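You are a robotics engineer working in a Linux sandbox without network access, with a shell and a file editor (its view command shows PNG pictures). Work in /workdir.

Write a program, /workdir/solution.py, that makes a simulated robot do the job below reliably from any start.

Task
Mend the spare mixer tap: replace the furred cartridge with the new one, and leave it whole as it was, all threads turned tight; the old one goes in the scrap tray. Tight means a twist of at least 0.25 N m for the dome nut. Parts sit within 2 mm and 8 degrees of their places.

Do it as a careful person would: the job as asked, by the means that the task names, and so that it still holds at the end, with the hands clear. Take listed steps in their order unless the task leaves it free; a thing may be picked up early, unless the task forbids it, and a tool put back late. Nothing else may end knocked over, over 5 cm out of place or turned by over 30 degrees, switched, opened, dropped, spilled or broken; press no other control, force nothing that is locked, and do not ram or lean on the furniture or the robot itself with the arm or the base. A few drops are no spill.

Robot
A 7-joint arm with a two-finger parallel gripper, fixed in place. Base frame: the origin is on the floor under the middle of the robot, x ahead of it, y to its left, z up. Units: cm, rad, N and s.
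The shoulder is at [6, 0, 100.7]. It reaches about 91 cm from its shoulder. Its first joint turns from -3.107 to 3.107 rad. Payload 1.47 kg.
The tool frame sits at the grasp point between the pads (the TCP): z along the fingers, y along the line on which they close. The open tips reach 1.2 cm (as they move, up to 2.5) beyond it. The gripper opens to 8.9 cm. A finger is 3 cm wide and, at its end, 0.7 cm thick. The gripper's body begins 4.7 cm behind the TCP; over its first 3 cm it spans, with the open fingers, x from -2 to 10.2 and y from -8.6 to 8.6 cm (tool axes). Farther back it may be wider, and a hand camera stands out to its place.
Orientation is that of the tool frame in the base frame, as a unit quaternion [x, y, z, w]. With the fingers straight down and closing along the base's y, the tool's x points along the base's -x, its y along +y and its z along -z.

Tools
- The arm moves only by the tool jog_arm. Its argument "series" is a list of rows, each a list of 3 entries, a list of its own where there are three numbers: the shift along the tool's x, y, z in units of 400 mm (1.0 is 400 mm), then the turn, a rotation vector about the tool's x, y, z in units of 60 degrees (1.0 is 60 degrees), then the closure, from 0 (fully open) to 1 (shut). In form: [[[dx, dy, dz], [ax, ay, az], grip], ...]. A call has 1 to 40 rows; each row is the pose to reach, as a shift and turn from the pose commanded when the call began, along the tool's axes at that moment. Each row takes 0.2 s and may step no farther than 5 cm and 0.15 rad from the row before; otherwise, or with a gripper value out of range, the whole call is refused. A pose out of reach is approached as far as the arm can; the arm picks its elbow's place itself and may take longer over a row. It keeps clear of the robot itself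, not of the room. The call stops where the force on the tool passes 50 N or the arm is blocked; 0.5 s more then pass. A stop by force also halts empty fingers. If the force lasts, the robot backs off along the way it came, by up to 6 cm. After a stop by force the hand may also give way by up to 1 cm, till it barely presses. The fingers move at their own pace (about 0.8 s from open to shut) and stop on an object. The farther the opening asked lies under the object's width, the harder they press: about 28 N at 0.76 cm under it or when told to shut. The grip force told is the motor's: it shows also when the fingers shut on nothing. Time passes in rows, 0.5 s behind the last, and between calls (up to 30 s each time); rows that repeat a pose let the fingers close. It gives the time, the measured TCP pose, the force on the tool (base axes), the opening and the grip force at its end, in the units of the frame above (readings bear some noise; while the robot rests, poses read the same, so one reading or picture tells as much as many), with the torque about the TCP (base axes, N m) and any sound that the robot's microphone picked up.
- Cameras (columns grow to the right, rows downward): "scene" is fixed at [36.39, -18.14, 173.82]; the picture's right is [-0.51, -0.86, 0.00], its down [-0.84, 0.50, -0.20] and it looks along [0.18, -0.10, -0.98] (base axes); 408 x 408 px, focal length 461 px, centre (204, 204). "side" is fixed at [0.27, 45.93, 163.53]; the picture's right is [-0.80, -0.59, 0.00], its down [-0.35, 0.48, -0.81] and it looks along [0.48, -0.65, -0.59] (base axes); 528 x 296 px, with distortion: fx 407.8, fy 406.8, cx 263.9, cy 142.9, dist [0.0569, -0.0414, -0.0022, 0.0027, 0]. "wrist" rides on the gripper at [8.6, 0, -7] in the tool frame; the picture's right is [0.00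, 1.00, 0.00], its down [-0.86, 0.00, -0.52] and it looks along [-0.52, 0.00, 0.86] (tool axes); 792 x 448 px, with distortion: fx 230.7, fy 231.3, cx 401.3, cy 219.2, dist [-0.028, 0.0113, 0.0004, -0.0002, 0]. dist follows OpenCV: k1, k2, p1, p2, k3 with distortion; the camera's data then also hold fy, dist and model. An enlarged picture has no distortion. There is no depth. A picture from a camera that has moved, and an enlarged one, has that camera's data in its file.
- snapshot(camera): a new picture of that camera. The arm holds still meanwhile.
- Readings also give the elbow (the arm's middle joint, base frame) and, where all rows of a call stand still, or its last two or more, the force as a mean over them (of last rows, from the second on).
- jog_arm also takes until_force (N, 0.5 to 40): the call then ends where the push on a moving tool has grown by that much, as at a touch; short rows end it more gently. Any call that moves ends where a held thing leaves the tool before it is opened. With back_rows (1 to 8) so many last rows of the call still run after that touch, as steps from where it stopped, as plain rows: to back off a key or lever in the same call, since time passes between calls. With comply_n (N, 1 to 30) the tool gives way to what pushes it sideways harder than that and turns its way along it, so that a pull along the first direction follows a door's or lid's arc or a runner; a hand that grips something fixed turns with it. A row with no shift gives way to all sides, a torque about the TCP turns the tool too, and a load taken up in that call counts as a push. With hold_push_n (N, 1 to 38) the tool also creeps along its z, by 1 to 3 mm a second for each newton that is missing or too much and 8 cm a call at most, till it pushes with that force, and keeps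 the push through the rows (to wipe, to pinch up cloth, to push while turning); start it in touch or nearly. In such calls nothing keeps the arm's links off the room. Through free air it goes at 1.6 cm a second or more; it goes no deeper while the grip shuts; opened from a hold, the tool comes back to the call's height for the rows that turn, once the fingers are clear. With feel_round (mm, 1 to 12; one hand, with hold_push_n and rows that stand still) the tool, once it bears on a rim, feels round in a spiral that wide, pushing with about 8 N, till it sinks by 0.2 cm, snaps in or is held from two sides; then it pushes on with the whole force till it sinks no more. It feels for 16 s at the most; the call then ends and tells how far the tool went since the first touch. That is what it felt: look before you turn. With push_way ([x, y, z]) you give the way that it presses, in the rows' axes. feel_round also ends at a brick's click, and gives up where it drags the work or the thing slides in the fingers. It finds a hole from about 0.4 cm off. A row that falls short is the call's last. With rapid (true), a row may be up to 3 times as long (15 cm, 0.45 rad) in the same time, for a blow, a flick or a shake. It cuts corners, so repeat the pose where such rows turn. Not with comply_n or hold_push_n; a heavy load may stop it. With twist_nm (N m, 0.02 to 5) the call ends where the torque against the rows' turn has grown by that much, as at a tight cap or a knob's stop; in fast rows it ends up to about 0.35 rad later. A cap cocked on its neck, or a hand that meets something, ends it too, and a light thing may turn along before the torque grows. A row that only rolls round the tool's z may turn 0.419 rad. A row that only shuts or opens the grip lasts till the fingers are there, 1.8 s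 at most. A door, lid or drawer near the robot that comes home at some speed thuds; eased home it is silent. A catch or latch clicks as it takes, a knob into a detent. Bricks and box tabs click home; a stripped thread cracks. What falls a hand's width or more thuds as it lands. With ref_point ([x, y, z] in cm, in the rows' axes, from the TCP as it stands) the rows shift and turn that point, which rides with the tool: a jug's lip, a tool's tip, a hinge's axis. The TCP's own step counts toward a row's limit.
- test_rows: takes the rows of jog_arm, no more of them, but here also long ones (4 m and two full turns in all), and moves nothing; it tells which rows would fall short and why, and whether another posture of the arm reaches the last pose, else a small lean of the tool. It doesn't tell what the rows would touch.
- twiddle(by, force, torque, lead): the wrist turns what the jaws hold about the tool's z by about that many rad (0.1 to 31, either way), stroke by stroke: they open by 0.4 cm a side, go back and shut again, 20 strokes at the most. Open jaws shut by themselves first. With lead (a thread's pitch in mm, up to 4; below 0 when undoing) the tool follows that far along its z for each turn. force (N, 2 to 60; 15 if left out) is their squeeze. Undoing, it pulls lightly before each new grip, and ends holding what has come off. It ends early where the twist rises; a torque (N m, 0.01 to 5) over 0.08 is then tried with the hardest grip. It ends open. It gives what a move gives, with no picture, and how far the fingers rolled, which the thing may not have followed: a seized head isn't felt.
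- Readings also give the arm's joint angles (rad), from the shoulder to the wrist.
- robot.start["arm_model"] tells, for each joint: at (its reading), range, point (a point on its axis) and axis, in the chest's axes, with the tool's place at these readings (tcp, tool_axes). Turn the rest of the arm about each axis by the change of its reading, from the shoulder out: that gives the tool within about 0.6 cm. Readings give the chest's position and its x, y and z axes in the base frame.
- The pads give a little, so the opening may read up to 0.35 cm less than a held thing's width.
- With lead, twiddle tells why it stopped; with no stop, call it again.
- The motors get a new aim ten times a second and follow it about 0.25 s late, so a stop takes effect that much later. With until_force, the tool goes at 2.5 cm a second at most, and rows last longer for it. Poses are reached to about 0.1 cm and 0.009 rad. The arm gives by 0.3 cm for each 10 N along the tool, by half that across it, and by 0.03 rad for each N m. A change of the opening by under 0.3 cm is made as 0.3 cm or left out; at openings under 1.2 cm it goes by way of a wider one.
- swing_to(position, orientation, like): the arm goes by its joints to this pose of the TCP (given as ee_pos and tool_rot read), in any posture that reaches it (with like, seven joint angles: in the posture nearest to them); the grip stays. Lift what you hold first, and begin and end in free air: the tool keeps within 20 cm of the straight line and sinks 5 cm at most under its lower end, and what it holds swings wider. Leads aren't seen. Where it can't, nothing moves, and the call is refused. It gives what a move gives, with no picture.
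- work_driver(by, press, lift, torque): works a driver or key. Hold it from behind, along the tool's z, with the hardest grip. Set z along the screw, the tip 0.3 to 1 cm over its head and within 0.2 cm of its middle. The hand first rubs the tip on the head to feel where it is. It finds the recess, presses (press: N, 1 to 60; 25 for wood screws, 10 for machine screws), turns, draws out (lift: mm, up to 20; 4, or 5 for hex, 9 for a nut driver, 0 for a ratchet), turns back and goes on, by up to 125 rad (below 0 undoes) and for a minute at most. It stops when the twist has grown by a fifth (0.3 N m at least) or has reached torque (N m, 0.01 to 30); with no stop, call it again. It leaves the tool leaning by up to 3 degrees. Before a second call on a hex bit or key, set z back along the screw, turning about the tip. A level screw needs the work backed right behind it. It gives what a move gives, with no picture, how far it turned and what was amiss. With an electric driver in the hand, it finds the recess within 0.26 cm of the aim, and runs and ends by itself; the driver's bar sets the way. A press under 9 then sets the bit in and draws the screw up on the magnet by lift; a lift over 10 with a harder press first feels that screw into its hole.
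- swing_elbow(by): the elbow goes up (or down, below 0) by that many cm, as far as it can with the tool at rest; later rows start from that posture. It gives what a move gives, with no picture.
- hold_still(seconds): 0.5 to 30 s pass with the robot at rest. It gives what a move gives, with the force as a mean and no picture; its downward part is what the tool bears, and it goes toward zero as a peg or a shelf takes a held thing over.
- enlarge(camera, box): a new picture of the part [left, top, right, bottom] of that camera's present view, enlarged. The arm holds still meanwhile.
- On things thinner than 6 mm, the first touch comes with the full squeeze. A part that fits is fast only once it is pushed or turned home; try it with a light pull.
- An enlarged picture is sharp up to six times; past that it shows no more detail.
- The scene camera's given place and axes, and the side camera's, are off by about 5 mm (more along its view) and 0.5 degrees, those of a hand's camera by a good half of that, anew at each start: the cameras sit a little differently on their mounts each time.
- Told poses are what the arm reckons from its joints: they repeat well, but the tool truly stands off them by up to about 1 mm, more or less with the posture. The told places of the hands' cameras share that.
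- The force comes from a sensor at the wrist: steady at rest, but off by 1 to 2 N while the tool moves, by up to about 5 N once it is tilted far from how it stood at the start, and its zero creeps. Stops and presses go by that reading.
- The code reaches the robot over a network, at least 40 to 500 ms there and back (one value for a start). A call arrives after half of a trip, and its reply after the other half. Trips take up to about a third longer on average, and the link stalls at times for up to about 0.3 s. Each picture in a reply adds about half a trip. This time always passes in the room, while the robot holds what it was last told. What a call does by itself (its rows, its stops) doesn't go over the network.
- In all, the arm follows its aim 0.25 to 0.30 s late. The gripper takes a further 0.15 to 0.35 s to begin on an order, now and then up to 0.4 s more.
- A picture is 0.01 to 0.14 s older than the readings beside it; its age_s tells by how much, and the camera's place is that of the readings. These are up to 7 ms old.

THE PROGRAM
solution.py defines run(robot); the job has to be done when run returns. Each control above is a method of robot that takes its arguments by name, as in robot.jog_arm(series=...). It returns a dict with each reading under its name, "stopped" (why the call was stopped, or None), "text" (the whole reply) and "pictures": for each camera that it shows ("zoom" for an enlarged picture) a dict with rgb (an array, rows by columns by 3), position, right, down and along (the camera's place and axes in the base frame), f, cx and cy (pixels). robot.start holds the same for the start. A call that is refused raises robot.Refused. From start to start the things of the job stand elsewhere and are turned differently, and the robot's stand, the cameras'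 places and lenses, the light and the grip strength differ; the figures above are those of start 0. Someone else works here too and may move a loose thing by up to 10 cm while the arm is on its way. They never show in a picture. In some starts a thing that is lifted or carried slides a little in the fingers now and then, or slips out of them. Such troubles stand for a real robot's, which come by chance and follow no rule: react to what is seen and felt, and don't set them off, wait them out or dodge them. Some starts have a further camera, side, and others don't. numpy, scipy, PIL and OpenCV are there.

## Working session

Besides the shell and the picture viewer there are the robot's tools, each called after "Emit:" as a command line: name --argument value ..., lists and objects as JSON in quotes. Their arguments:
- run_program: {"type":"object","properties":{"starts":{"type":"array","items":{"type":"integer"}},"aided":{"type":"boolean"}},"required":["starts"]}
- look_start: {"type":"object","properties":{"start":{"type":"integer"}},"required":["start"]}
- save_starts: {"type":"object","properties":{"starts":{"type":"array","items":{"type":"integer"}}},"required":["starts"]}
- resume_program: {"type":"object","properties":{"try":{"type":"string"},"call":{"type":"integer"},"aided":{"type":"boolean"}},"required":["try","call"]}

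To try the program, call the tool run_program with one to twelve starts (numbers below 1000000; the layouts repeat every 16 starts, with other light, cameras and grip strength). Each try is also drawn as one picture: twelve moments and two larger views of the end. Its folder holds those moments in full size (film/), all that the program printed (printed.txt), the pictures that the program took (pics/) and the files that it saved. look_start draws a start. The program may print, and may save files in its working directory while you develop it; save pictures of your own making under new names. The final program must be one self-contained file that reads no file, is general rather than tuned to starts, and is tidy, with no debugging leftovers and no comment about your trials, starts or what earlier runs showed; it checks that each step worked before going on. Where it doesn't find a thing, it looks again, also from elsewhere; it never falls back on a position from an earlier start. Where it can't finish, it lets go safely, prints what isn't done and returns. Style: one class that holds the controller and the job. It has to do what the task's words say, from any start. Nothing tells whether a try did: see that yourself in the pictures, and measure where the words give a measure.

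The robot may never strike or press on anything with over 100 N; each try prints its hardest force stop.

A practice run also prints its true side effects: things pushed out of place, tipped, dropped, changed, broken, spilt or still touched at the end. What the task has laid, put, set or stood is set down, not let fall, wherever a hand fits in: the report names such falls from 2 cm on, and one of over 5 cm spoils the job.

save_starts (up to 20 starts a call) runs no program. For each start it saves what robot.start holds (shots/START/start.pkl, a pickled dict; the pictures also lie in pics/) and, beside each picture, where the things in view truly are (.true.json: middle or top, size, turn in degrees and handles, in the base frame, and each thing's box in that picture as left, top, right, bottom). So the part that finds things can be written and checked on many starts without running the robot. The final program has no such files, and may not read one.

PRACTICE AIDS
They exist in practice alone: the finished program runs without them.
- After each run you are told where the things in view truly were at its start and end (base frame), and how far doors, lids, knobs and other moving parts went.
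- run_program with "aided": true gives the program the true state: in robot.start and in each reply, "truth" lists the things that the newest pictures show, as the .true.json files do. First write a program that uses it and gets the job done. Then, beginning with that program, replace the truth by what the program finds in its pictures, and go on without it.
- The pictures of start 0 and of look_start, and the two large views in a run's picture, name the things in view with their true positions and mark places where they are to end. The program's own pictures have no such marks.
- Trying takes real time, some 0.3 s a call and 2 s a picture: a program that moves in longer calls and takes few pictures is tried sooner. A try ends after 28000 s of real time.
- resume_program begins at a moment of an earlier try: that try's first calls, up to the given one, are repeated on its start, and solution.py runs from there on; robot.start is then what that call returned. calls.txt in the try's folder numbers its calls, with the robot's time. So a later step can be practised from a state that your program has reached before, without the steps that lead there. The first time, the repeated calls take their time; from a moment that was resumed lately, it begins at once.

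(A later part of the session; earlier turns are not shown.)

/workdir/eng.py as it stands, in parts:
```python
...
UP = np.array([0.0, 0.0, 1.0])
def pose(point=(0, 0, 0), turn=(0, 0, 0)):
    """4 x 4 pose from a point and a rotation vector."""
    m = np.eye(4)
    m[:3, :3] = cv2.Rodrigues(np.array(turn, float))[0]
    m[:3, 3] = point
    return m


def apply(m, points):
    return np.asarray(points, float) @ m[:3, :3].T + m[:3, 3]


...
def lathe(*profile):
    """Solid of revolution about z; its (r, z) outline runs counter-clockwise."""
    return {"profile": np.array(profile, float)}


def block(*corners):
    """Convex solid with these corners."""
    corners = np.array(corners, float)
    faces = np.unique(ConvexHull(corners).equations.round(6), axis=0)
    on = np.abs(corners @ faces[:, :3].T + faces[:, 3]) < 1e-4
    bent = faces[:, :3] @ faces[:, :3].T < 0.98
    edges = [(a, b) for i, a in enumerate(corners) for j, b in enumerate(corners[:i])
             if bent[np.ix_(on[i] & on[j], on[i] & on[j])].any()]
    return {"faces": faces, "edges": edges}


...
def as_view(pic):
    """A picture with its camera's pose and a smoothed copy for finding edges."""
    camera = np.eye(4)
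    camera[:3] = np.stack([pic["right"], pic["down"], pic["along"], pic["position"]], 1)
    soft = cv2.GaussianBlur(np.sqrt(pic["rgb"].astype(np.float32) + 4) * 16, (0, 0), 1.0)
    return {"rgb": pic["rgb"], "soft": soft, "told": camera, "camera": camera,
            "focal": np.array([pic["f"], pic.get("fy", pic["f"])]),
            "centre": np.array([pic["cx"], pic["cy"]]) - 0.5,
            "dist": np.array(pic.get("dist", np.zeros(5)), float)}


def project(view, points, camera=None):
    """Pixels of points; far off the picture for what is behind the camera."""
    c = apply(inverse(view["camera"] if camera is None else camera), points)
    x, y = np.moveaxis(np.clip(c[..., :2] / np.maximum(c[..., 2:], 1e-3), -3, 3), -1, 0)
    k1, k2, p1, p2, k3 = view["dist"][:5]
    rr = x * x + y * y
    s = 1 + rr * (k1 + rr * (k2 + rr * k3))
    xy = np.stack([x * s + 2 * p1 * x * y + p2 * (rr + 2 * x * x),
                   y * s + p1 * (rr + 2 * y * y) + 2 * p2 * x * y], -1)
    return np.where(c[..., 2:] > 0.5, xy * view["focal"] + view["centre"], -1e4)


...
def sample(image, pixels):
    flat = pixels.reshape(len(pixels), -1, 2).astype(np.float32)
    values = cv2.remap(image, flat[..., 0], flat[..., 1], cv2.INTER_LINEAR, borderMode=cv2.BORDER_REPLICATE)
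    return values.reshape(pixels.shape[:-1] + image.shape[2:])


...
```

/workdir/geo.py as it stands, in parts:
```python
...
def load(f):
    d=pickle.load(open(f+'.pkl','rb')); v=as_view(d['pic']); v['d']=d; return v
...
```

View /workdir/pics/m.png

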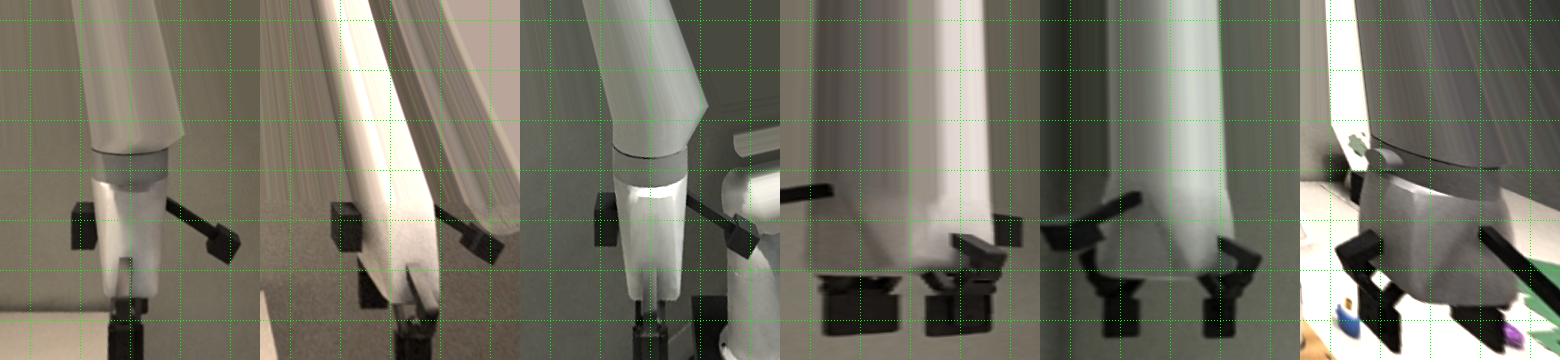

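```bash
cd /workdir; export OMP_NUM_THREADS=1; cat > col.py <<'E'
from eng import *
import pickle,json
def white(rgb):
    f=rgb[::4,::4].reshape(-1,3).astype(float); s=f.sum(1); lo,hi=np.percentile(s,[70,95])
    return np.median(f[(s>=lo)&(s<=hi)],0)
for s in range(16):
    d=pickle.load(open(f'shots/{s}/start.pkl','rb')); th={}
    for c in d['pictures']:
        for t in json.load(open(f'shots/{s}/pics/000_{c}.true.json'))['things']: th[t['name']]=t
    T=pose([*th['dome nut']['centre'][:2],74],np.radians(th['tap lever']['yaw'])*UP)
    for c in ('wrist','scene'):
        v=as_view(d['pictures'][c]); w=white(v['rgb']); out=[]
        pts={'wood':apply(T,[[a,-4.3,1.5] for a in np.linspace(-4,4,9)]),'tray':apply(T,[[22+a,-10,.5] for a in np.linspace(-3,3,9)]),'blue':np.array([[*th['new cartridge']['centre'][:2],76]]),'table':apply(T,[[a,-15,0] for a in np.linspace(-4,12,9)]),'floor':apply(T,[[a,-28,0] for a in np.linspace(-4,12,9)])}
        for k,P in pts.items():
            x=np.median(sample(v['rgb'],project(v,P)[:,None]).reshape(-1,3),0); l=np.log((x+6)/(w+6))
            out.append(f'{k} {l[0]-l[1]:5.2f} {l[2]-l[1]:5.2f} {np.exp(l.max()):.2f}')
        print(f'{s:2d} {c[:2]}',w.astype(int),' | '.join(out))
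E
python3 col.py
```

```text
 0 wr [211 203 185] wood  0.20 -0.31 0.88 | tray  1.12 -0.09 0.91 | blue -0.19  0.35 0.73 | table  0.03 -0.03 0.96 | floor  0.03  0.00 0.42
 0 sc [190 178 162] wood  0.21 -0.28 0.74 | tray -0.02  0.04 1.39 | blue  0.19 -0.62 0.66 | table -0.01  0.03 1.34 | floor -0.03  0.04 1.42
 1 wr [206 200 184] wood  0.21 -0.35 0.79 | tray  1.17 -0.09 0.89 | blue -0.52  0.60 0.77 | table  0.01  0.00 1.03 | floor  0.04 -0.04 0.27
 1 sc [210 202 183] wood  0.16 -0.24 0.84 | tray  0.67 -0.00 0.92 | blue  0.07 -0.13 0.74 | table -0.00 -0.00 1.00 | floor  0.00  0.01 0.34
 2 wr [199 185 166] wood  0.24 -0.33 0.73 | tray  1.19 -0.11 0.81 | blue -0.06  0.10 0.70 | table -0.01  0.01 0.78 | floor  0.06 -0.02 0.24
 2 sc [165 157 146] wood  0.19 -0.26 0.74 | tray  0.68  0.01 0.86 | blue  0.07 -0.08 0.76 | table -0.01 -0.00 0.78 | floor  0.01  0.01 0.34
 3 wr [142 134 117] wood  0.23 -0.32 0.80 | tray  1.19 -0.09 0.97 | blue -0.30  0.47 0.89 | table  0.00  0.01 1.11 | floor  0.06 -0.00 0.30
 3 sc [164 152 139] wood  0.16 -0.21 0.84 | tray  0.85 -0.02 0.86 | blue  0.02 -0.08 1.19 | table  0.00  0.00 1.03 | floor  0.03 -0.02 0.31
 4 wr [183 162 141] wood  0.22 -0.38 0.89 | tray  1.18 -0.11 0.98 | blue -0.49  0.58 0.91 | table  0.01  0.01 1.19 | floor  0.11  0.00 0.11
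 4 sc [201 183 166] wood  0.20 -0.27 0.76 | tray  0.90 -0.02 0.82 | blue  0.12 -0.24 0.75 | table  0.00 -0.00 0.97 | floor  0.03  0.01 0.35
 5 wr [159 142 128] wood  0.22 -0.34 0.86 | tray  1.12 -0.07 0.93 | blue -0.32  0.46 0.84 | table  0.01 -0.02 0.94 | floor  0.03  0.00 0.37
 5 sc [182 170 157] wood  0.15 -0.21 0.86 | tray  0.85 -0.03 0.79 | blue -0.03  0.14 1.02 | table  0.01 -0.03 0.82 | floor  0.01 -0.01 0.55
 6 wr [184 171 158] wood  0.23 -0.28 0.72 | tray  1.12 -0.08 0.85 | blue -0.39  0.55 0.68 | table  0.03 -0.03 0.81 | floor  0.04  0.02 0.41
 6 sc [191 176 163] wood  0.16 -0.21 0.68 | tray  0.55  0.02 0.85 | blue -0.01  0.09 0.42 | table  0.02 -0.06 0.72 | floor  0.01  0.03 0.50
 7 wr [166 160 150] wood  0.22 -0.32 0.69 | tray  1.00 -0.05 0.75 | blue -0.12  0.28 0.86 | table  0.01 -0.00 0.99 | floor  0.02  0.02 0.46
 7 sc [180 171 159] wood  0.19 -0.21 0.67 | tray  0.74  0.00 0.73 | blue -0.35  0.51 0.75 | table -0.00  0.01 0.37 | floor  0.02  0.02 0.46
 8 wr [165 152 128] wood  0.15 -0.22 1.30 | tray  1.13 -0.05 1.24 | blue  0.03  0.02 0.23 | table -0.01  0.04 1.56 | floor  0.06 -0.03 0.27
 8 sc [198 187 166] wood  0.15 -0.24 0.86 | tray  0.75 -0.01 0.86 | blue -0.00  0.02 1.12 | table -0.00  0.00 1.02 | floor  0.01 -0.00 0.47
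 9 wr [170 158 143] wood  0.21 -0.37 0.89 | tray  1.04 -0.08 0.95 | blue -0.37  0.51 0.87 | table -0.00 -0.00 1.20 | floor  0.01  0.01 0.36
 9 sc [229 214 193] wood  0.16 -0.26 0.80 | tray  0.70  0.01 0.81 | blue  0.01  0.02 0.97 | table  0.00 -0.00 0.95 | floor  0.02  0.02 0.41
10 wr [190 176 162] wood  0.18 -0.32 0.99 | tray  1.01 -0.06 1.07 | blue -0.02 -0.04 0.10 | table -0.01 -0.00 1.28 | floor  0.00 -0.03 0.28
10 sc [198 191 181] wood  0.18 -0.29 0.75 | tray  1.01 -0.06 0.79 | blue  0.01  0.00 1.03 | table -0.00 -0.01 0.97 | floor  0.04 -0.01 0.28
11 wr [188 174 156] wood  0.21 -0.33 0.82 | tray  1.08 -0.08 0.89 | blue -0.00  0.04 0.99 | table -0.00 -0.01 0.82 | floor  0.02 -0.02 0.29
11 sc [195 186 171] wood  0.18 -0.25 0.77 | tray  0.76 -0.02 0.83 | blue -0.01  0.04 0.92 | table  0.00  0.00 0.74 | floor  0.00  0.02 0.42
12 wr [118 115 104] wood  0.10  0.01 0.35 | tray  1.16 -0.07 1.69 | blue -0.31  0.52 1.22 | table  0.04  0.01 2.00 | floor  0.10 -0.07 0.35
12 sc [198 185 166] wood  0.00 -0.02 0.87 | tray  1.08 -0.06 0.80 | blue -0.02  0.04 0.98 | table  0.00 -0.01 1.00 | floor  0.02 -0.00 0.37
13 wr [165 167 162] wood  0.21 -0.36 0.86 | tray  1.12 -0.07 0.94 | blue -0.23  0.37 0.94 | table  0.00 -0.00 1.09 | floor  0.03 -0.01 0.30
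13 sc [216 208 194] wood  0.16 -0.27 0.79 | tray  0.73 -0.01 0.86 | blue  0.00 -0.03 1.03 | table  0.00  0.00 0.95 | floor -0.01 -0.04 0.33
14 wr [168 152 135] wood  0.23 -0.35 0.87 | tray  1.04 -0.08 0.93 | blue -0.44  0.56 0.77 | table  0.01  0.01 1.17 | floor  0.02  0.01 0.40
14 sc [169 157 141] wood  0.15 -0.20 0.73 | tray  0.86 -0.02 0.77 | blue -0.35  0.64 0.52 | table  0.00  0.00 1.00 | floor  0.02  0.00 0.40
15 wr [169 153 135] wood  0.23 -0.35 0.86 | tray  1.13 -0.08 0.95 | blue -0.44  0.58 0.85 | table -0.01 -0.00 1.15 | floor  0.04 -0.02 0.31
15 sc [189 170 150] wood  0.18 -0.24 0.83 | tray  0.67  0.02 0.90 | blue  0.18 -0.34 0.67 | table -0.01 -0.01 1.01 | floor  0.02 -0.01 0.44
```

```bash
mkdir -p /workdir/src; cd /workdir/src; cat > a_shapes.py <<'E'
"""Replace the cartridge of a mixer tap.

The lever is pulled off, the dome nut unscrewed and the furred cartridge put in
the scrap tray; then the new cartridge, the nut and the lever go on in turn.
Parts are located by fitting their edges in the wrist camera's pictures, and
every step is checked by sight or by touch. Units: cm, rad, N and N m.
"""

import itertools

import cv2
import numpy as np
from scipy.optimize import least_squares
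from scipy.spatial import ConvexHull
from scipy.spatial.transform import Rotation

PI = np.pi
UP = np.array([0.0, 0.0, 1.0])
SIDES = (-1, 1)


# Poses, as 4 x 4 matrices

def pose(point=(0, 0, 0), turn=(0, 0, 0)):
    matrix = np.eye(4)
    matrix[:3, :3] = cv2.Rodrigues(np.array(turn, float))[0]
    matrix[:3, 3] = point
    return matrix


def apply(matrix, points):
    return np.asarray(points, float) @ matrix[:3, :3].T + matrix[:3, 3]


def inverse(matrix):
    return np.linalg.inv(matrix)


def turn_of(matrix):
    return Rotation.from_matrix(matrix[:3, :3]).as_rotvec()


def yaw_of(matrix):
    """Turn about the vertical; for the hand, the way that its camera faces."""
    return np.arctan2(-matrix[0, 1], matrix[1, 1])


def tilt_of(place):
    return np.arccos(np.clip(place[2, 2], -1, 1))


def spun(matrix, angle, shift=(0, 0, 0)):
    """The pose turned about the vertical through its origin, and shifted."""
    result = pose(turn=angle * UP) @ matrix
    result[:3, 3] = matrix[:3, 3] + shift
    return result


def raised(matrix, height):
    return spun(matrix, 0, height * UP)


def pointing_down(point, heading):
    return pose(point, heading * UP) @ pose(turn=(0, PI, 0))


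def grid(*axes):
    return np.array(list(itertools.product(*axes)), float)


def span(half, step):
    return np.arange(-round(half / step), round(half / step) + 1) * step


# Solids

def lathe(*profile):
    """Solid of revolution about z; its (r, z) outline runs counter-clockwise."""
    return {"profile": np.array(profile, float)}


def block(corners):
    """Convex solid with these corners."""
    corners = np.array(corners, float)
    faces = np.unique(ConvexHull(corners).equations.round(6), axis=0)
    on = np.abs(corners @ faces[:, :3].T + faces[:, 3]) < 1e-4
    bent = faces[:, :3] @ faces[:, :3].T < 0.98
    edges = [(corners[i], corners[j]) for i, j in itertools.combinations(range(len(corners)), 2)
             if bent[np.ix_(on[i] & on[j], on[i] & on[j])].any()]
    return {"faces": faces, "edges": np.array(edges)}


def box(xs, ys, zs):
    return block(grid(xs, ys, zs))


def post(radius, low, high):
    return block([(radius * np.cos(a), radius * np.sin(a), z) for a in np.arange(12) * PI / 6 for z in (low, high)])


def lifted(solids, height):
    """The solids moved along z."""
    moves = {"profile": lambda v: v + (0, height), "edges": lambda v: v + height * UP,
             "faces": lambda v: v - np.outer(v[:, 2], (0, 0, 0, height)),
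             "circles": lambda v: v + (0, 0, height, 0)}
    return [{key: moves[key](value) for key, value in solid.items()} for solid in solids]


def along_edges(edges, gap):
    """Evenly spread points on straight edges, and the edges' directions there."""
    points, ways = [np.zeros((0, 3))], [np.zeros((0, 3))]
    for a, b in edges:
        length = np.linalg.norm(b - a)
        count = max(1, int(length / gap))
        points.append(a + (np.arange(count)[:, None] + 0.5) / count * (b - a))
        ways.append(np.tile((b - a) / length, (count, 1)))
    return np.vstack(points), np.vstack(ways)


def outline(solids, eye, gap):
    """Points and directions of all edges of the solids, with their contours as seen from eye."""
    edges, circles = [], []
    for solid in solids:
        edges += list(solid.get("edges", []))
        circles += list(solid.get("circles", []))
        profile = solid.get("profile", np.zeros((0, 2)))
        for (r0, z0), (r1, z1) in zip(profile, np.roll(profile, -1, 0)):
            if r0 > 0:
                circles.append((0, 0, z0, r0))
            if r0 > 0 and z1 > z0:
                cosine = (r0 + (r1 - r0) / (z1 - z0) * (eye[2] - z0)) / max(np.hypot(*eye[:2]), 1e-6)
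                for side in SIDES if abs(cosine) < 1 else ():
                    angle = np.arctan2(eye[1], eye[0]) + side * np.arccos(cosine)
                    out = np.array([np.cos(angle), np.sin(angle), 0])
                    edges.append((r0 * out + z0 * UP, r1 * out + z1 * UP))
    pieces = [along_edges(edges, gap)]
    for *centre, radius in circles:
        angles = np.linspace(0, 2 * PI, max(8, int(2 * PI * radius / gap)), endpoint=False)
        out = np.stack([np.cos(angles), np.sin(angles), 0 * angles], 1)
        pieces.append((centre + radius * out, np.cross(UP, out)))
    return np.vstack([p for p, _ in pieces]), np.vstack([w for _, w in pieces])


def hidden(solids, points, eye):
    """Which points the solids hide from eye."""
    rays = eye - points
    lengths = np.linalg.norm(rays, axis=1, keepdims=True)
    rays = rays / lengths
    result = np.zeros(len(points), bool)
    for solid in solids:
        if "faces" in solid:
            normals, offsets = solid["faces"][:, :3], solid["faces"][:, 3]
            rate = rays @ normals.T
            rate[np.abs(rate) < 1e-9] = 1e-9
            cross = -(points @ normals.T + offsets + 0.012) / rate
            result |= np.where(rate < 0, cross, 0).max(1).clip(0) < np.where(rate > 0, cross, lengths).min(1)
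        elif "profile" in solid:
            way = points[:, None] + rays[:, None] * np.geomspace(0.04, 12, 40)[:, None]
            r, z = np.hypot(way[..., 0], way[..., 1]) + 0.015, way[..., 2]
            within = np.zeros(r.shape, bool)
            for (r0, z0), (r1, z1) in zip(solid["profile"], np.roll(solid["profile"], -1, 0)):
                if z0 != z1:
                    within ^= ((z0 > z) != (z1 > z)) & (r < r0 + (r1 - r0) * (z - z0) / (z1 - z0))
            result |= within.any(1)
    return result


def clearance(points, obstacles):
    """Least distance from the points to obstacles, given as (convex solids, pose)."""
    least = np.inf
    for solids, place in obstacles:
        local = apply(inverse(place), points)
        for solid in solids:
            least = min(least, (local @ solid["faces"][:, :3].T + solid["faces"][:, 3]).max(1).min())
    return least


def skin(solids, gap=0.8):
    return along_edges(np.vstack([solid["edges"] for solid in solids]), gap)[0]


def tip_reach(opening):
    """How far the finger tips stand beyond the TCP at this opening."""
    return np.sqrt(5.5 ** 2 - (opening / 2 - 0.9) ** 2) - 3.0


def hand_solids(opening):
    """Fingers, knuckles, body and camera, in the tool frame."""
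    half, tip = opening / 2, tip_reach(opening)
    fingers = [((0, 0), (0.8, 0), (1.6, 2.5), (1.6, 5.5), (0, 5.5)), ((0, 4), (2.6, 4), (4.2, 7), (4.2, 10), (0, 10))]
    return [block([(x, side * (half + out), tip - back) for x in (-1.55, 1.55) for out, back in section])
            for section in fingers for side in SIDES] + [
        box((-2.4, 2.4), (-5.5, 5.5), (-8, -4.7)), box((-3.8, 3.8), (-5.5, 5.5), (-14, -8)),
        box((-6, -3), (-2.5, 2.5), (-13, -7.3)), box((-5, 5), (-5, 5), (-30, -14)),
        box((3.5, 11), (-2.5, 2.5), (-13, -4.7))]


# The things of the job. Each frame sits at the middle of the foot, with z up. The
# spout and the lever's handle point along x, the cartridge's lug and its slot along -y.

LUG = block([(side * half, y, z) for side in SIDES for y in (-1.72, -2.06)
             for half, z in ((0.16, 2.0), (0.28, 2.2), (0.28, 2.8))])
STEM = block([(i * half, j * half, z) for i in SIDES for j in SIDES
              for half, z in ((0.45, 4.8), (0.45, 6.6), (0.33, 6.8))])
CARTRIDGE = [lathe((0, 0), (1.6, 0), (1.75, 0.15), (1.75, 4), (1.25, 4), (1.25, 4.8), (0, 4.8)), STEM, LUG]
NUT = [lathe((2.3, 0), (2.8, 0), (2.8, 2.3), (2.66, 3.1), (2.1, 3.5), (1.34, 3.5), (1.34, 2.63), (2.3, 2.63))]
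HANDLE = block([(x, side * 0.8, z) for side in SIDES for x, z in ((1.5, 1.2), (1.5, 2.45), (9.6, 3), (9.6, 3.6))])
HUB_TOP = 2.7
DOTS = np.array([(0, -0.39, 2.75), (0, 0.39, 2.75)])
LEVER = [lathe((0, 0), (2.2, 0), (2.2, 2.28), (1.91, HUB_TOP), (0, HUB_TOP)), HANDLE,
         {"circles": np.c_[DOTS, (0.3, 0.3)]}]
BOARD = box((-6.5, 6.5), (-5.5, 5.5), (0, 1.5))
SPOUT = [block(grid((2.5,), (-1.1, 1.1), (4.4, 6.8)).tolist() + grid((15.5,), (-1.1, 1.1), (9.7, 12)).tolist()),
         box((15, 20.3), (-1.3, 1.3), (5.8, 12))]
COLLAR_TOP = 11.75
BODY = [BOARD, post(3.0, 0, 10.3), post(2.2, 0, COLLAR_TOP)] + SPOUT
TRAY = [box((-6, 6), (-4.8, 4.8), (0, 2.5))]
TRAY_FLOOR = 0.4
CARD_LEAN = pose(turn=(-PI / 6, 0, 0))
CARD = [block(np.vstack([apply(CARD_LEAN, grid((-21.3, 21.3), (0,), (0, 30.6))), grid((-21.3, 21.3), (18,), (0,))]))]
CARD_PRINT = [{"edges": apply(CARD_LEAN, [((-20.2, 0, z), (20.2, 0, z)) for z in (0.2, 14.2, 27.5, 30.6)]
                              + [((x, 0, 0.8), (x, 0, 27.5)) for x in (-21.2, -6.7, 6.7, 21.2)])}]

# For each part: its edges, its bulk, its width where it is held, the TCP's height over
# its foot when it is held, and its foot's height over the table when it is in the tap.
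CARTRIDGE_DATA = {"edges": CARTRIDGE, "bulk": [post(2.0, 0, 4.8), post(0.7, 0, 6.8)],
                  "width": 3.5, "grip": 5.5, "seat": 9.0}
PARTS = {
    "old cartridge": CARTRIDGE_DATA,
    "new cartridge": CARTRIDGE_DATA,
    "nut": {"edges": NUT, "bulk": [post(2.9, 0, 3.5)], "width": 5.65, "grip": 2.7, "seat": 10.38},
    "lever": {"edges": LEVER, "bulk": [post(2.25, 0, HUB_TOP), HANDLE], "width": 4.4, "grip": 2.65, "seat": 14.1},
}
LEAD = 0.15 / (2 * PI)      # the nut's travel for each radian
THREAD = 0.45               # its whole travel
TIGHT = 0.38                # twist that the nut is turned to
TRAVEL_HEIGHT = 21.5        # of the TCP over the table, clear of the tap with anything in hand
FULL_OPENING = 8.9
GIVE = 0.03                 # of the arm along the tool, for each newton
ROLL_LIMITS = (0.5, 2 * PI - 0.5)   # of the hand's heading, counted from the way that the arm reaches


E
cat > b_vision.py <<'E'
# Pictures

def as_view(picture):
    """A picture with its camera, its tints against white, and a soft copy for finding edges."""
    camera = np.eye(4)
    camera[:3] = np.stack([picture["right"], picture["down"], picture["along"], picture["position"]], 1)
    rgb = picture["rgb"].astype(np.float32) + 6
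    some = rgb[::4, ::4].reshape(-1, 3)
    low, high = np.percentile(some.sum(1), [70, 95])
    white = np.median(some[(some.sum(1) >= low) & (some.sum(1) <= high)], 0)
    logs = np.log(cv2.GaussianBlur(rgb, (0, 0), 0.8) / white)
    return {"told": camera, "camera": camera, "covers": [], "fields": {},
            "focal": np.array([picture["f"], picture.get("fy", picture["f"])]),
            "centre": np.array([picture["cx"], picture["cy"]]) - 0.5,
            "dist": np.array(picture.get("dist", np.zeros(5)), float),
            "size": np.array(rgb.shape[1::-1]), "soft": cv2.GaussianBlur(16 * np.sqrt(rgb), (0, 0), 1.0),
            "red": logs[..., 0] - logs[..., 1], "blue": logs[..., 2] - logs[..., 1], "light": np.exp(logs[..., 1])}


def eye_of(view):
    return view["camera"][:3, 3]


def project(view, points, camera=None):
    """Pixels of points; far off the picture for what is behind the camera."""
    local = apply(inverse(view["camera"] if camera is None else camera), points)
    x, y = np.moveaxis(np.clip(local[..., :2] / np.maximum(local[..., 2:], 1e-3), -2.5, 2.5), -1, 0)
    k1, k2, p1, p2, k3 = view["dist"][:5]
    rr = x * x + y * y
    gain = 1 + rr * (k1 + rr * (k2 + rr * k3))
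    bent = np.stack([x * gain + 2 * p1 * x * y + p2 * (rr + 2 * x * x),
                     y * gain + 2 * p2 * x * y + p1 * (rr + 2 * y * y)], -1)
    return np.where(local[..., 2:] > 0.5, bent * view["focal"] + view["centre"], -1e4)


def on_level(view, pixels, z):
    """The points at height z that show at these pixels."""
    matrix = np.diag([*view["focal"], 1.0])
    matrix[:2, 2] = view["centre"]
    flat = cv2.undistortPoints(np.array(pixels, float).reshape(-1, 1, 2), matrix, view["dist"]).reshape(-1, 2)
    rays = np.c_[flat, np.ones(len(flat))] @ view["camera"][:3, :3].T
    return eye_of(view) + rays * ((z - eye_of(view)[2]) / np.minimum(rays[:, 2:], -1e-3))


def scale_at(view, point):
    """Pixels to the centimetre."""
    return view["focal"][0] / max(apply(inverse(view["camera"]), point)[2], 3.0)


def in_sight(view, points):
    pixels = project(view, points)
    seen = ((pixels > 3) & (pixels < view["size"] - 4)).all(-1)
    for solids, place in view["covers"]:
        seen &= ~hidden(solids, apply(inverse(place), points), apply(inverse(place), eye_of(view)))
    return seen


def sample(image, pixels):
    flat = pixels.reshape(len(pixels), -1, 2).astype(np.float32)
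    values = cv2.remap(image, flat[..., 0], flat[..., 1], cv2.INTER_LINEAR, borderMode=cv2.BORDER_REPLICATE)
    return values.reshape(pixels.shape[:-1] + image.shape[2:])


def blobs(view, colour, least, bridge=1):
    """Pixels of the patches of a colour, largest first; gaps up to bridge pixels are spanned."""
    red, blue = view["red"], view["blue"]
    mask = {"wood": (red > 0.09) & (red < 0.4) & (blue < -0.14) & (blue > -0.55) & (view["light"] > 0.22),
            "red": (red > 0.45) & (blue > -0.3),
            "blue": (blue - red > 0.42) & (red < -0.08) & (blue > 0.2)}[colour].astype(np.uint8)
    mask = cv2.morphologyEx(mask, cv2.MORPH_OPEN, np.ones((3, 3), np.uint8))
    labels = cv2.connectedComponents(cv2.dilate(mask, np.ones((bridge, bridge), np.uint8)))[1] * mask
    counts = np.bincount(labels.ravel())[1:]
    return [np.argwhere(labels == i + 1)[:, ::-1].astype(float) for i in np.argsort(-counts)[:12] if counts[i] >= least]


def rectangle(points):
    """Middle, long side, short side and direction of the smallest rectangle round level points."""
    middle, sides, degrees = cv2.minAreaRect(points[:, :2].astype(np.float32))
    return (np.array([*middle, points[0, 2]]), max(sides), min(sides),
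            np.radians(degrees + (90 if sides[1] > sides[0] else 0)))


def find_board(view):
    """The middle of the wooden board, its distance judged by its size; or None."""
    eye = eye_of(view)
    for pixels in blobs(view, "wood", 150, bridge=9):
        middle, long, short, _ = rectangle(on_level(view, pixels, eye[2] - 50))
        point = eye + (middle - eye) * 24.6 / (long + short)
        if long < 1.6 * short and 50 < point[2] < 100 and np.hypot(*point[:2]) < 100:
            return point
    return None


def find_dots(view, z):
    """Pixels of the lever's red and blue dots, which lie at about height z; or None."""
    def dots(colour):
        for pixels in blobs(view, colour, 6):
            _, long, short, _ = rectangle(on_level(view, pixels, z))
            if 0.3 < short and long < 0.9:
                yield pixels.mean(0)

    for pair in itertools.product(dots("red"), dots("blue")):
        if 0.55 < np.linalg.norm(np.subtract(*on_level(view, pair, z))) < 1.05:
            return np.array(pair)
    return None


def seen_edges(view, solids, place, gap):
    """The edge points of a model that are in sight, with their pixels and normals in the picture."""
    eye = apply(inverse(place), eye_of(view))
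    points, ways = outline(solids, eye, gap)
    keep = ~hidden(solids, points, eye) & in_sight(view, apply(place, points))
    points, ahead = apply(place, points[keep]), apply(place, points[keep] + 0.01 * ways[keep])
    pixels = project(view, points)
    along = project(view, ahead) - pixels
    return points, pixels, along[:, ::-1] * (-1, 1) / (np.linalg.norm(along, axis=1, keepdims=True) + 1e-9)


def edge_field(view, blur):
    """Strength and doubled direction of the picture's edges, spread over blur pixels."""
    blur = round(blur, 0)
    if blur not in view["fields"]:
        gx, gy = (cv2.Sobel(view["soft"], cv2.CV_32F, i, 1 - i, scale=1 / 8) for i in (1, 0))
        field = np.stack([(gx * gx - gy * gy).sum(-1), 2 * (gx * gy).sum(-1)], -1)
        field /= (gx * gx + gy * gy).sum(-1, keepdims=True) + 6
        field = cv2.GaussianBlur(field, (0, 0), blur + 0.3) * np.float32(np.hypot(blur / 2, 1))
        field[[0, -1]] = field[:, [0, -1]] = 0
        view["fields"][blur] = field
    return view["fields"][blur]


def agreement(views, solids, place, shifts=np.zeros((1, 3)), blur=0.0, gap=0.25):
    """How well the pictures' edges agree with the model's, for each shift of it: up to about 1."""
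    total, count = np.zeros(len(shifts)), 0
    for view in views:
        points, _, normals = seen_edges(view, solids, place, gap)
        if len(points):
            field = edge_field(view, blur * scale_at(view, place[:3, 3]))
            doubled = np.c_[normals[:, 0] ** 2 - normals[:, 1] ** 2, 2 * normals[:, 0] * normals[:, 1]]
            total += np.tanh((sample(field, project(view, points + shifts[:, None])) * doubled).sum(-1)).sum(1)
            count += len(points)
    return total / (count + 5)


def search(views, solids, places, shifts, blur, gap=0.25):
    """The (score, pose) of the best shift of each of the places, best first."""
    found = []
    for place in places:
        scores = agreement(views, solids, place, shifts, blur, gap)
        found.append((scores.max(), spun(place, 0, shifts[scores.argmax()])))
    return sorted(found, key=lambda entry: -entry[0])


def nearest_edges(view, pixels, normals, reach):
    """Offset in pixels and strength of the likeliest edge of the picture along each normal."""
    steps = np.arange(-int(reach) - 2, int(reach) + 3)
    across = np.array([-2.0, 0.0, 2.0])[:, None] * (normals[:, ::-1] * (-1, 1))[:, None, None]
    strip = sample(view["soft"], pixels[:, None, None] + steps[:, None, None] * normals[:, None, None] + across).mean(2)
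    slope = np.linalg.norm(strip[:, 2:] - strip[:, :-2], axis=-1) / 2
    before, middle, after = slope[:, :-2], slope[:, 1:-1], slope[:, 2:]
    peaks = middle * ((middle >= before) & (middle > after))
    best = (np.sqrt(np.minimum(peaks, 12)) * np.exp(-(steps[2:-2] / reach) ** 2)).argmax(1)
    a, b, c = (values[np.arange(len(best)), best] for values in (before, peaks, after))
    return steps[2:-2][best] + np.clip(0.5 * (a - c) / np.minimum(a - 2 * b + c, -1e-6), -0.5, 0.5), b


def fit(views, solids, place, slack, frame=None, reach=0.2, gap=0.12):
    """Refine the pose of a model on the pictures' edges.

    slack gives the expected errors of shift and turn in frame (the model's own if
    left out). Six more entries refine the cameras' common mounting too, in the views.
    """
    frame, slack = place if frame is None else frame, np.array(slack, float)
    start, cameras, change = place, [view["camera"] for view in views], np.zeros(len(slack))

    def placed(values):
        return frame @ pose(values[:3], values[3:6]) @ inverse(frame) @ start

    def mounted(camera, values):
        return camera @ pose(values[6:9], values[9:]) if len(values) > 6 else camera

    for share in (1, 0.7, 0.5, 0.35, 0.25, 0.2):
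        slopes, offsets, spreads = [], [], []
        for view, camera in zip(views, cameras):
            points, pixels, normals = seen_edges(view, solids, place, gap)
            if len(points) < 5:
                continue
            window = max(2.5, share * reach * scale_at(view, points.mean(0)))
            offset, strength = nearest_edges(view, pixels, normals, window)
            moved = [project(view, apply(placed(change + step) @ inverse(place), points), mounted(camera, change + step))
                     for step in np.diag(slack) * 0.01]
            clear = strength > 1.2
            slopes.append((((np.array(moved) - pixels) * normals).sum(-1).T * 100)[clear])
            offsets.append(offset[clear])
            spreads.append(np.full(clear.sum(), window / 3.5))
        if not slopes:
            break
        slope, offset, spread = np.vstack(slopes), np.concatenate(offsets), np.concatenate(spreads)
        step = np.zeros(len(slack))
        for _ in range(8):
            weight = 0.2 / (spread ** 2 + (slope @ step - offset) ** 2)
            step = np.linalg.solve(slope.T @ (slope * weight[:, None]) + np.eye(len(slack)),
                                   slope.T @ (weight * offset) - change / slack)
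        change += step * slack
        place = placed(change)
        for view, camera in zip(views, cameras):
            view["camera"] = mounted(camera, change)
    return place


def fit_dots(sightings, place, mounting, free_height):
    """The lever's pose and the camera's mounting that best explain (view, pixels of the dots)."""
    slack = np.array([9, 9, 9 if free_height else 1e-3, 9, 0.3, 0.3, 0.3, 0.006, 0.006, 0.006])

    def unpack(values):
        return spun(place, values[3], values[:3]), mounting @ pose(values[4:7], values[7:])

    def misses(values):
        lever, mount = unpack(values)
        return np.concatenate([(project(view, apply(lever, DOTS), view["told"] @ mount) - pixels).ravel()
                               / scale_at(view, lever[:3, 3]) / 0.02 for view, pixels in sightings] + [values / slack])

    return unpack(least_squares(misses, np.zeros(10), loss="soft_l1", x_scale=np.minimum(slack, 0.3)).x)


E
```

```text
(no output)
```

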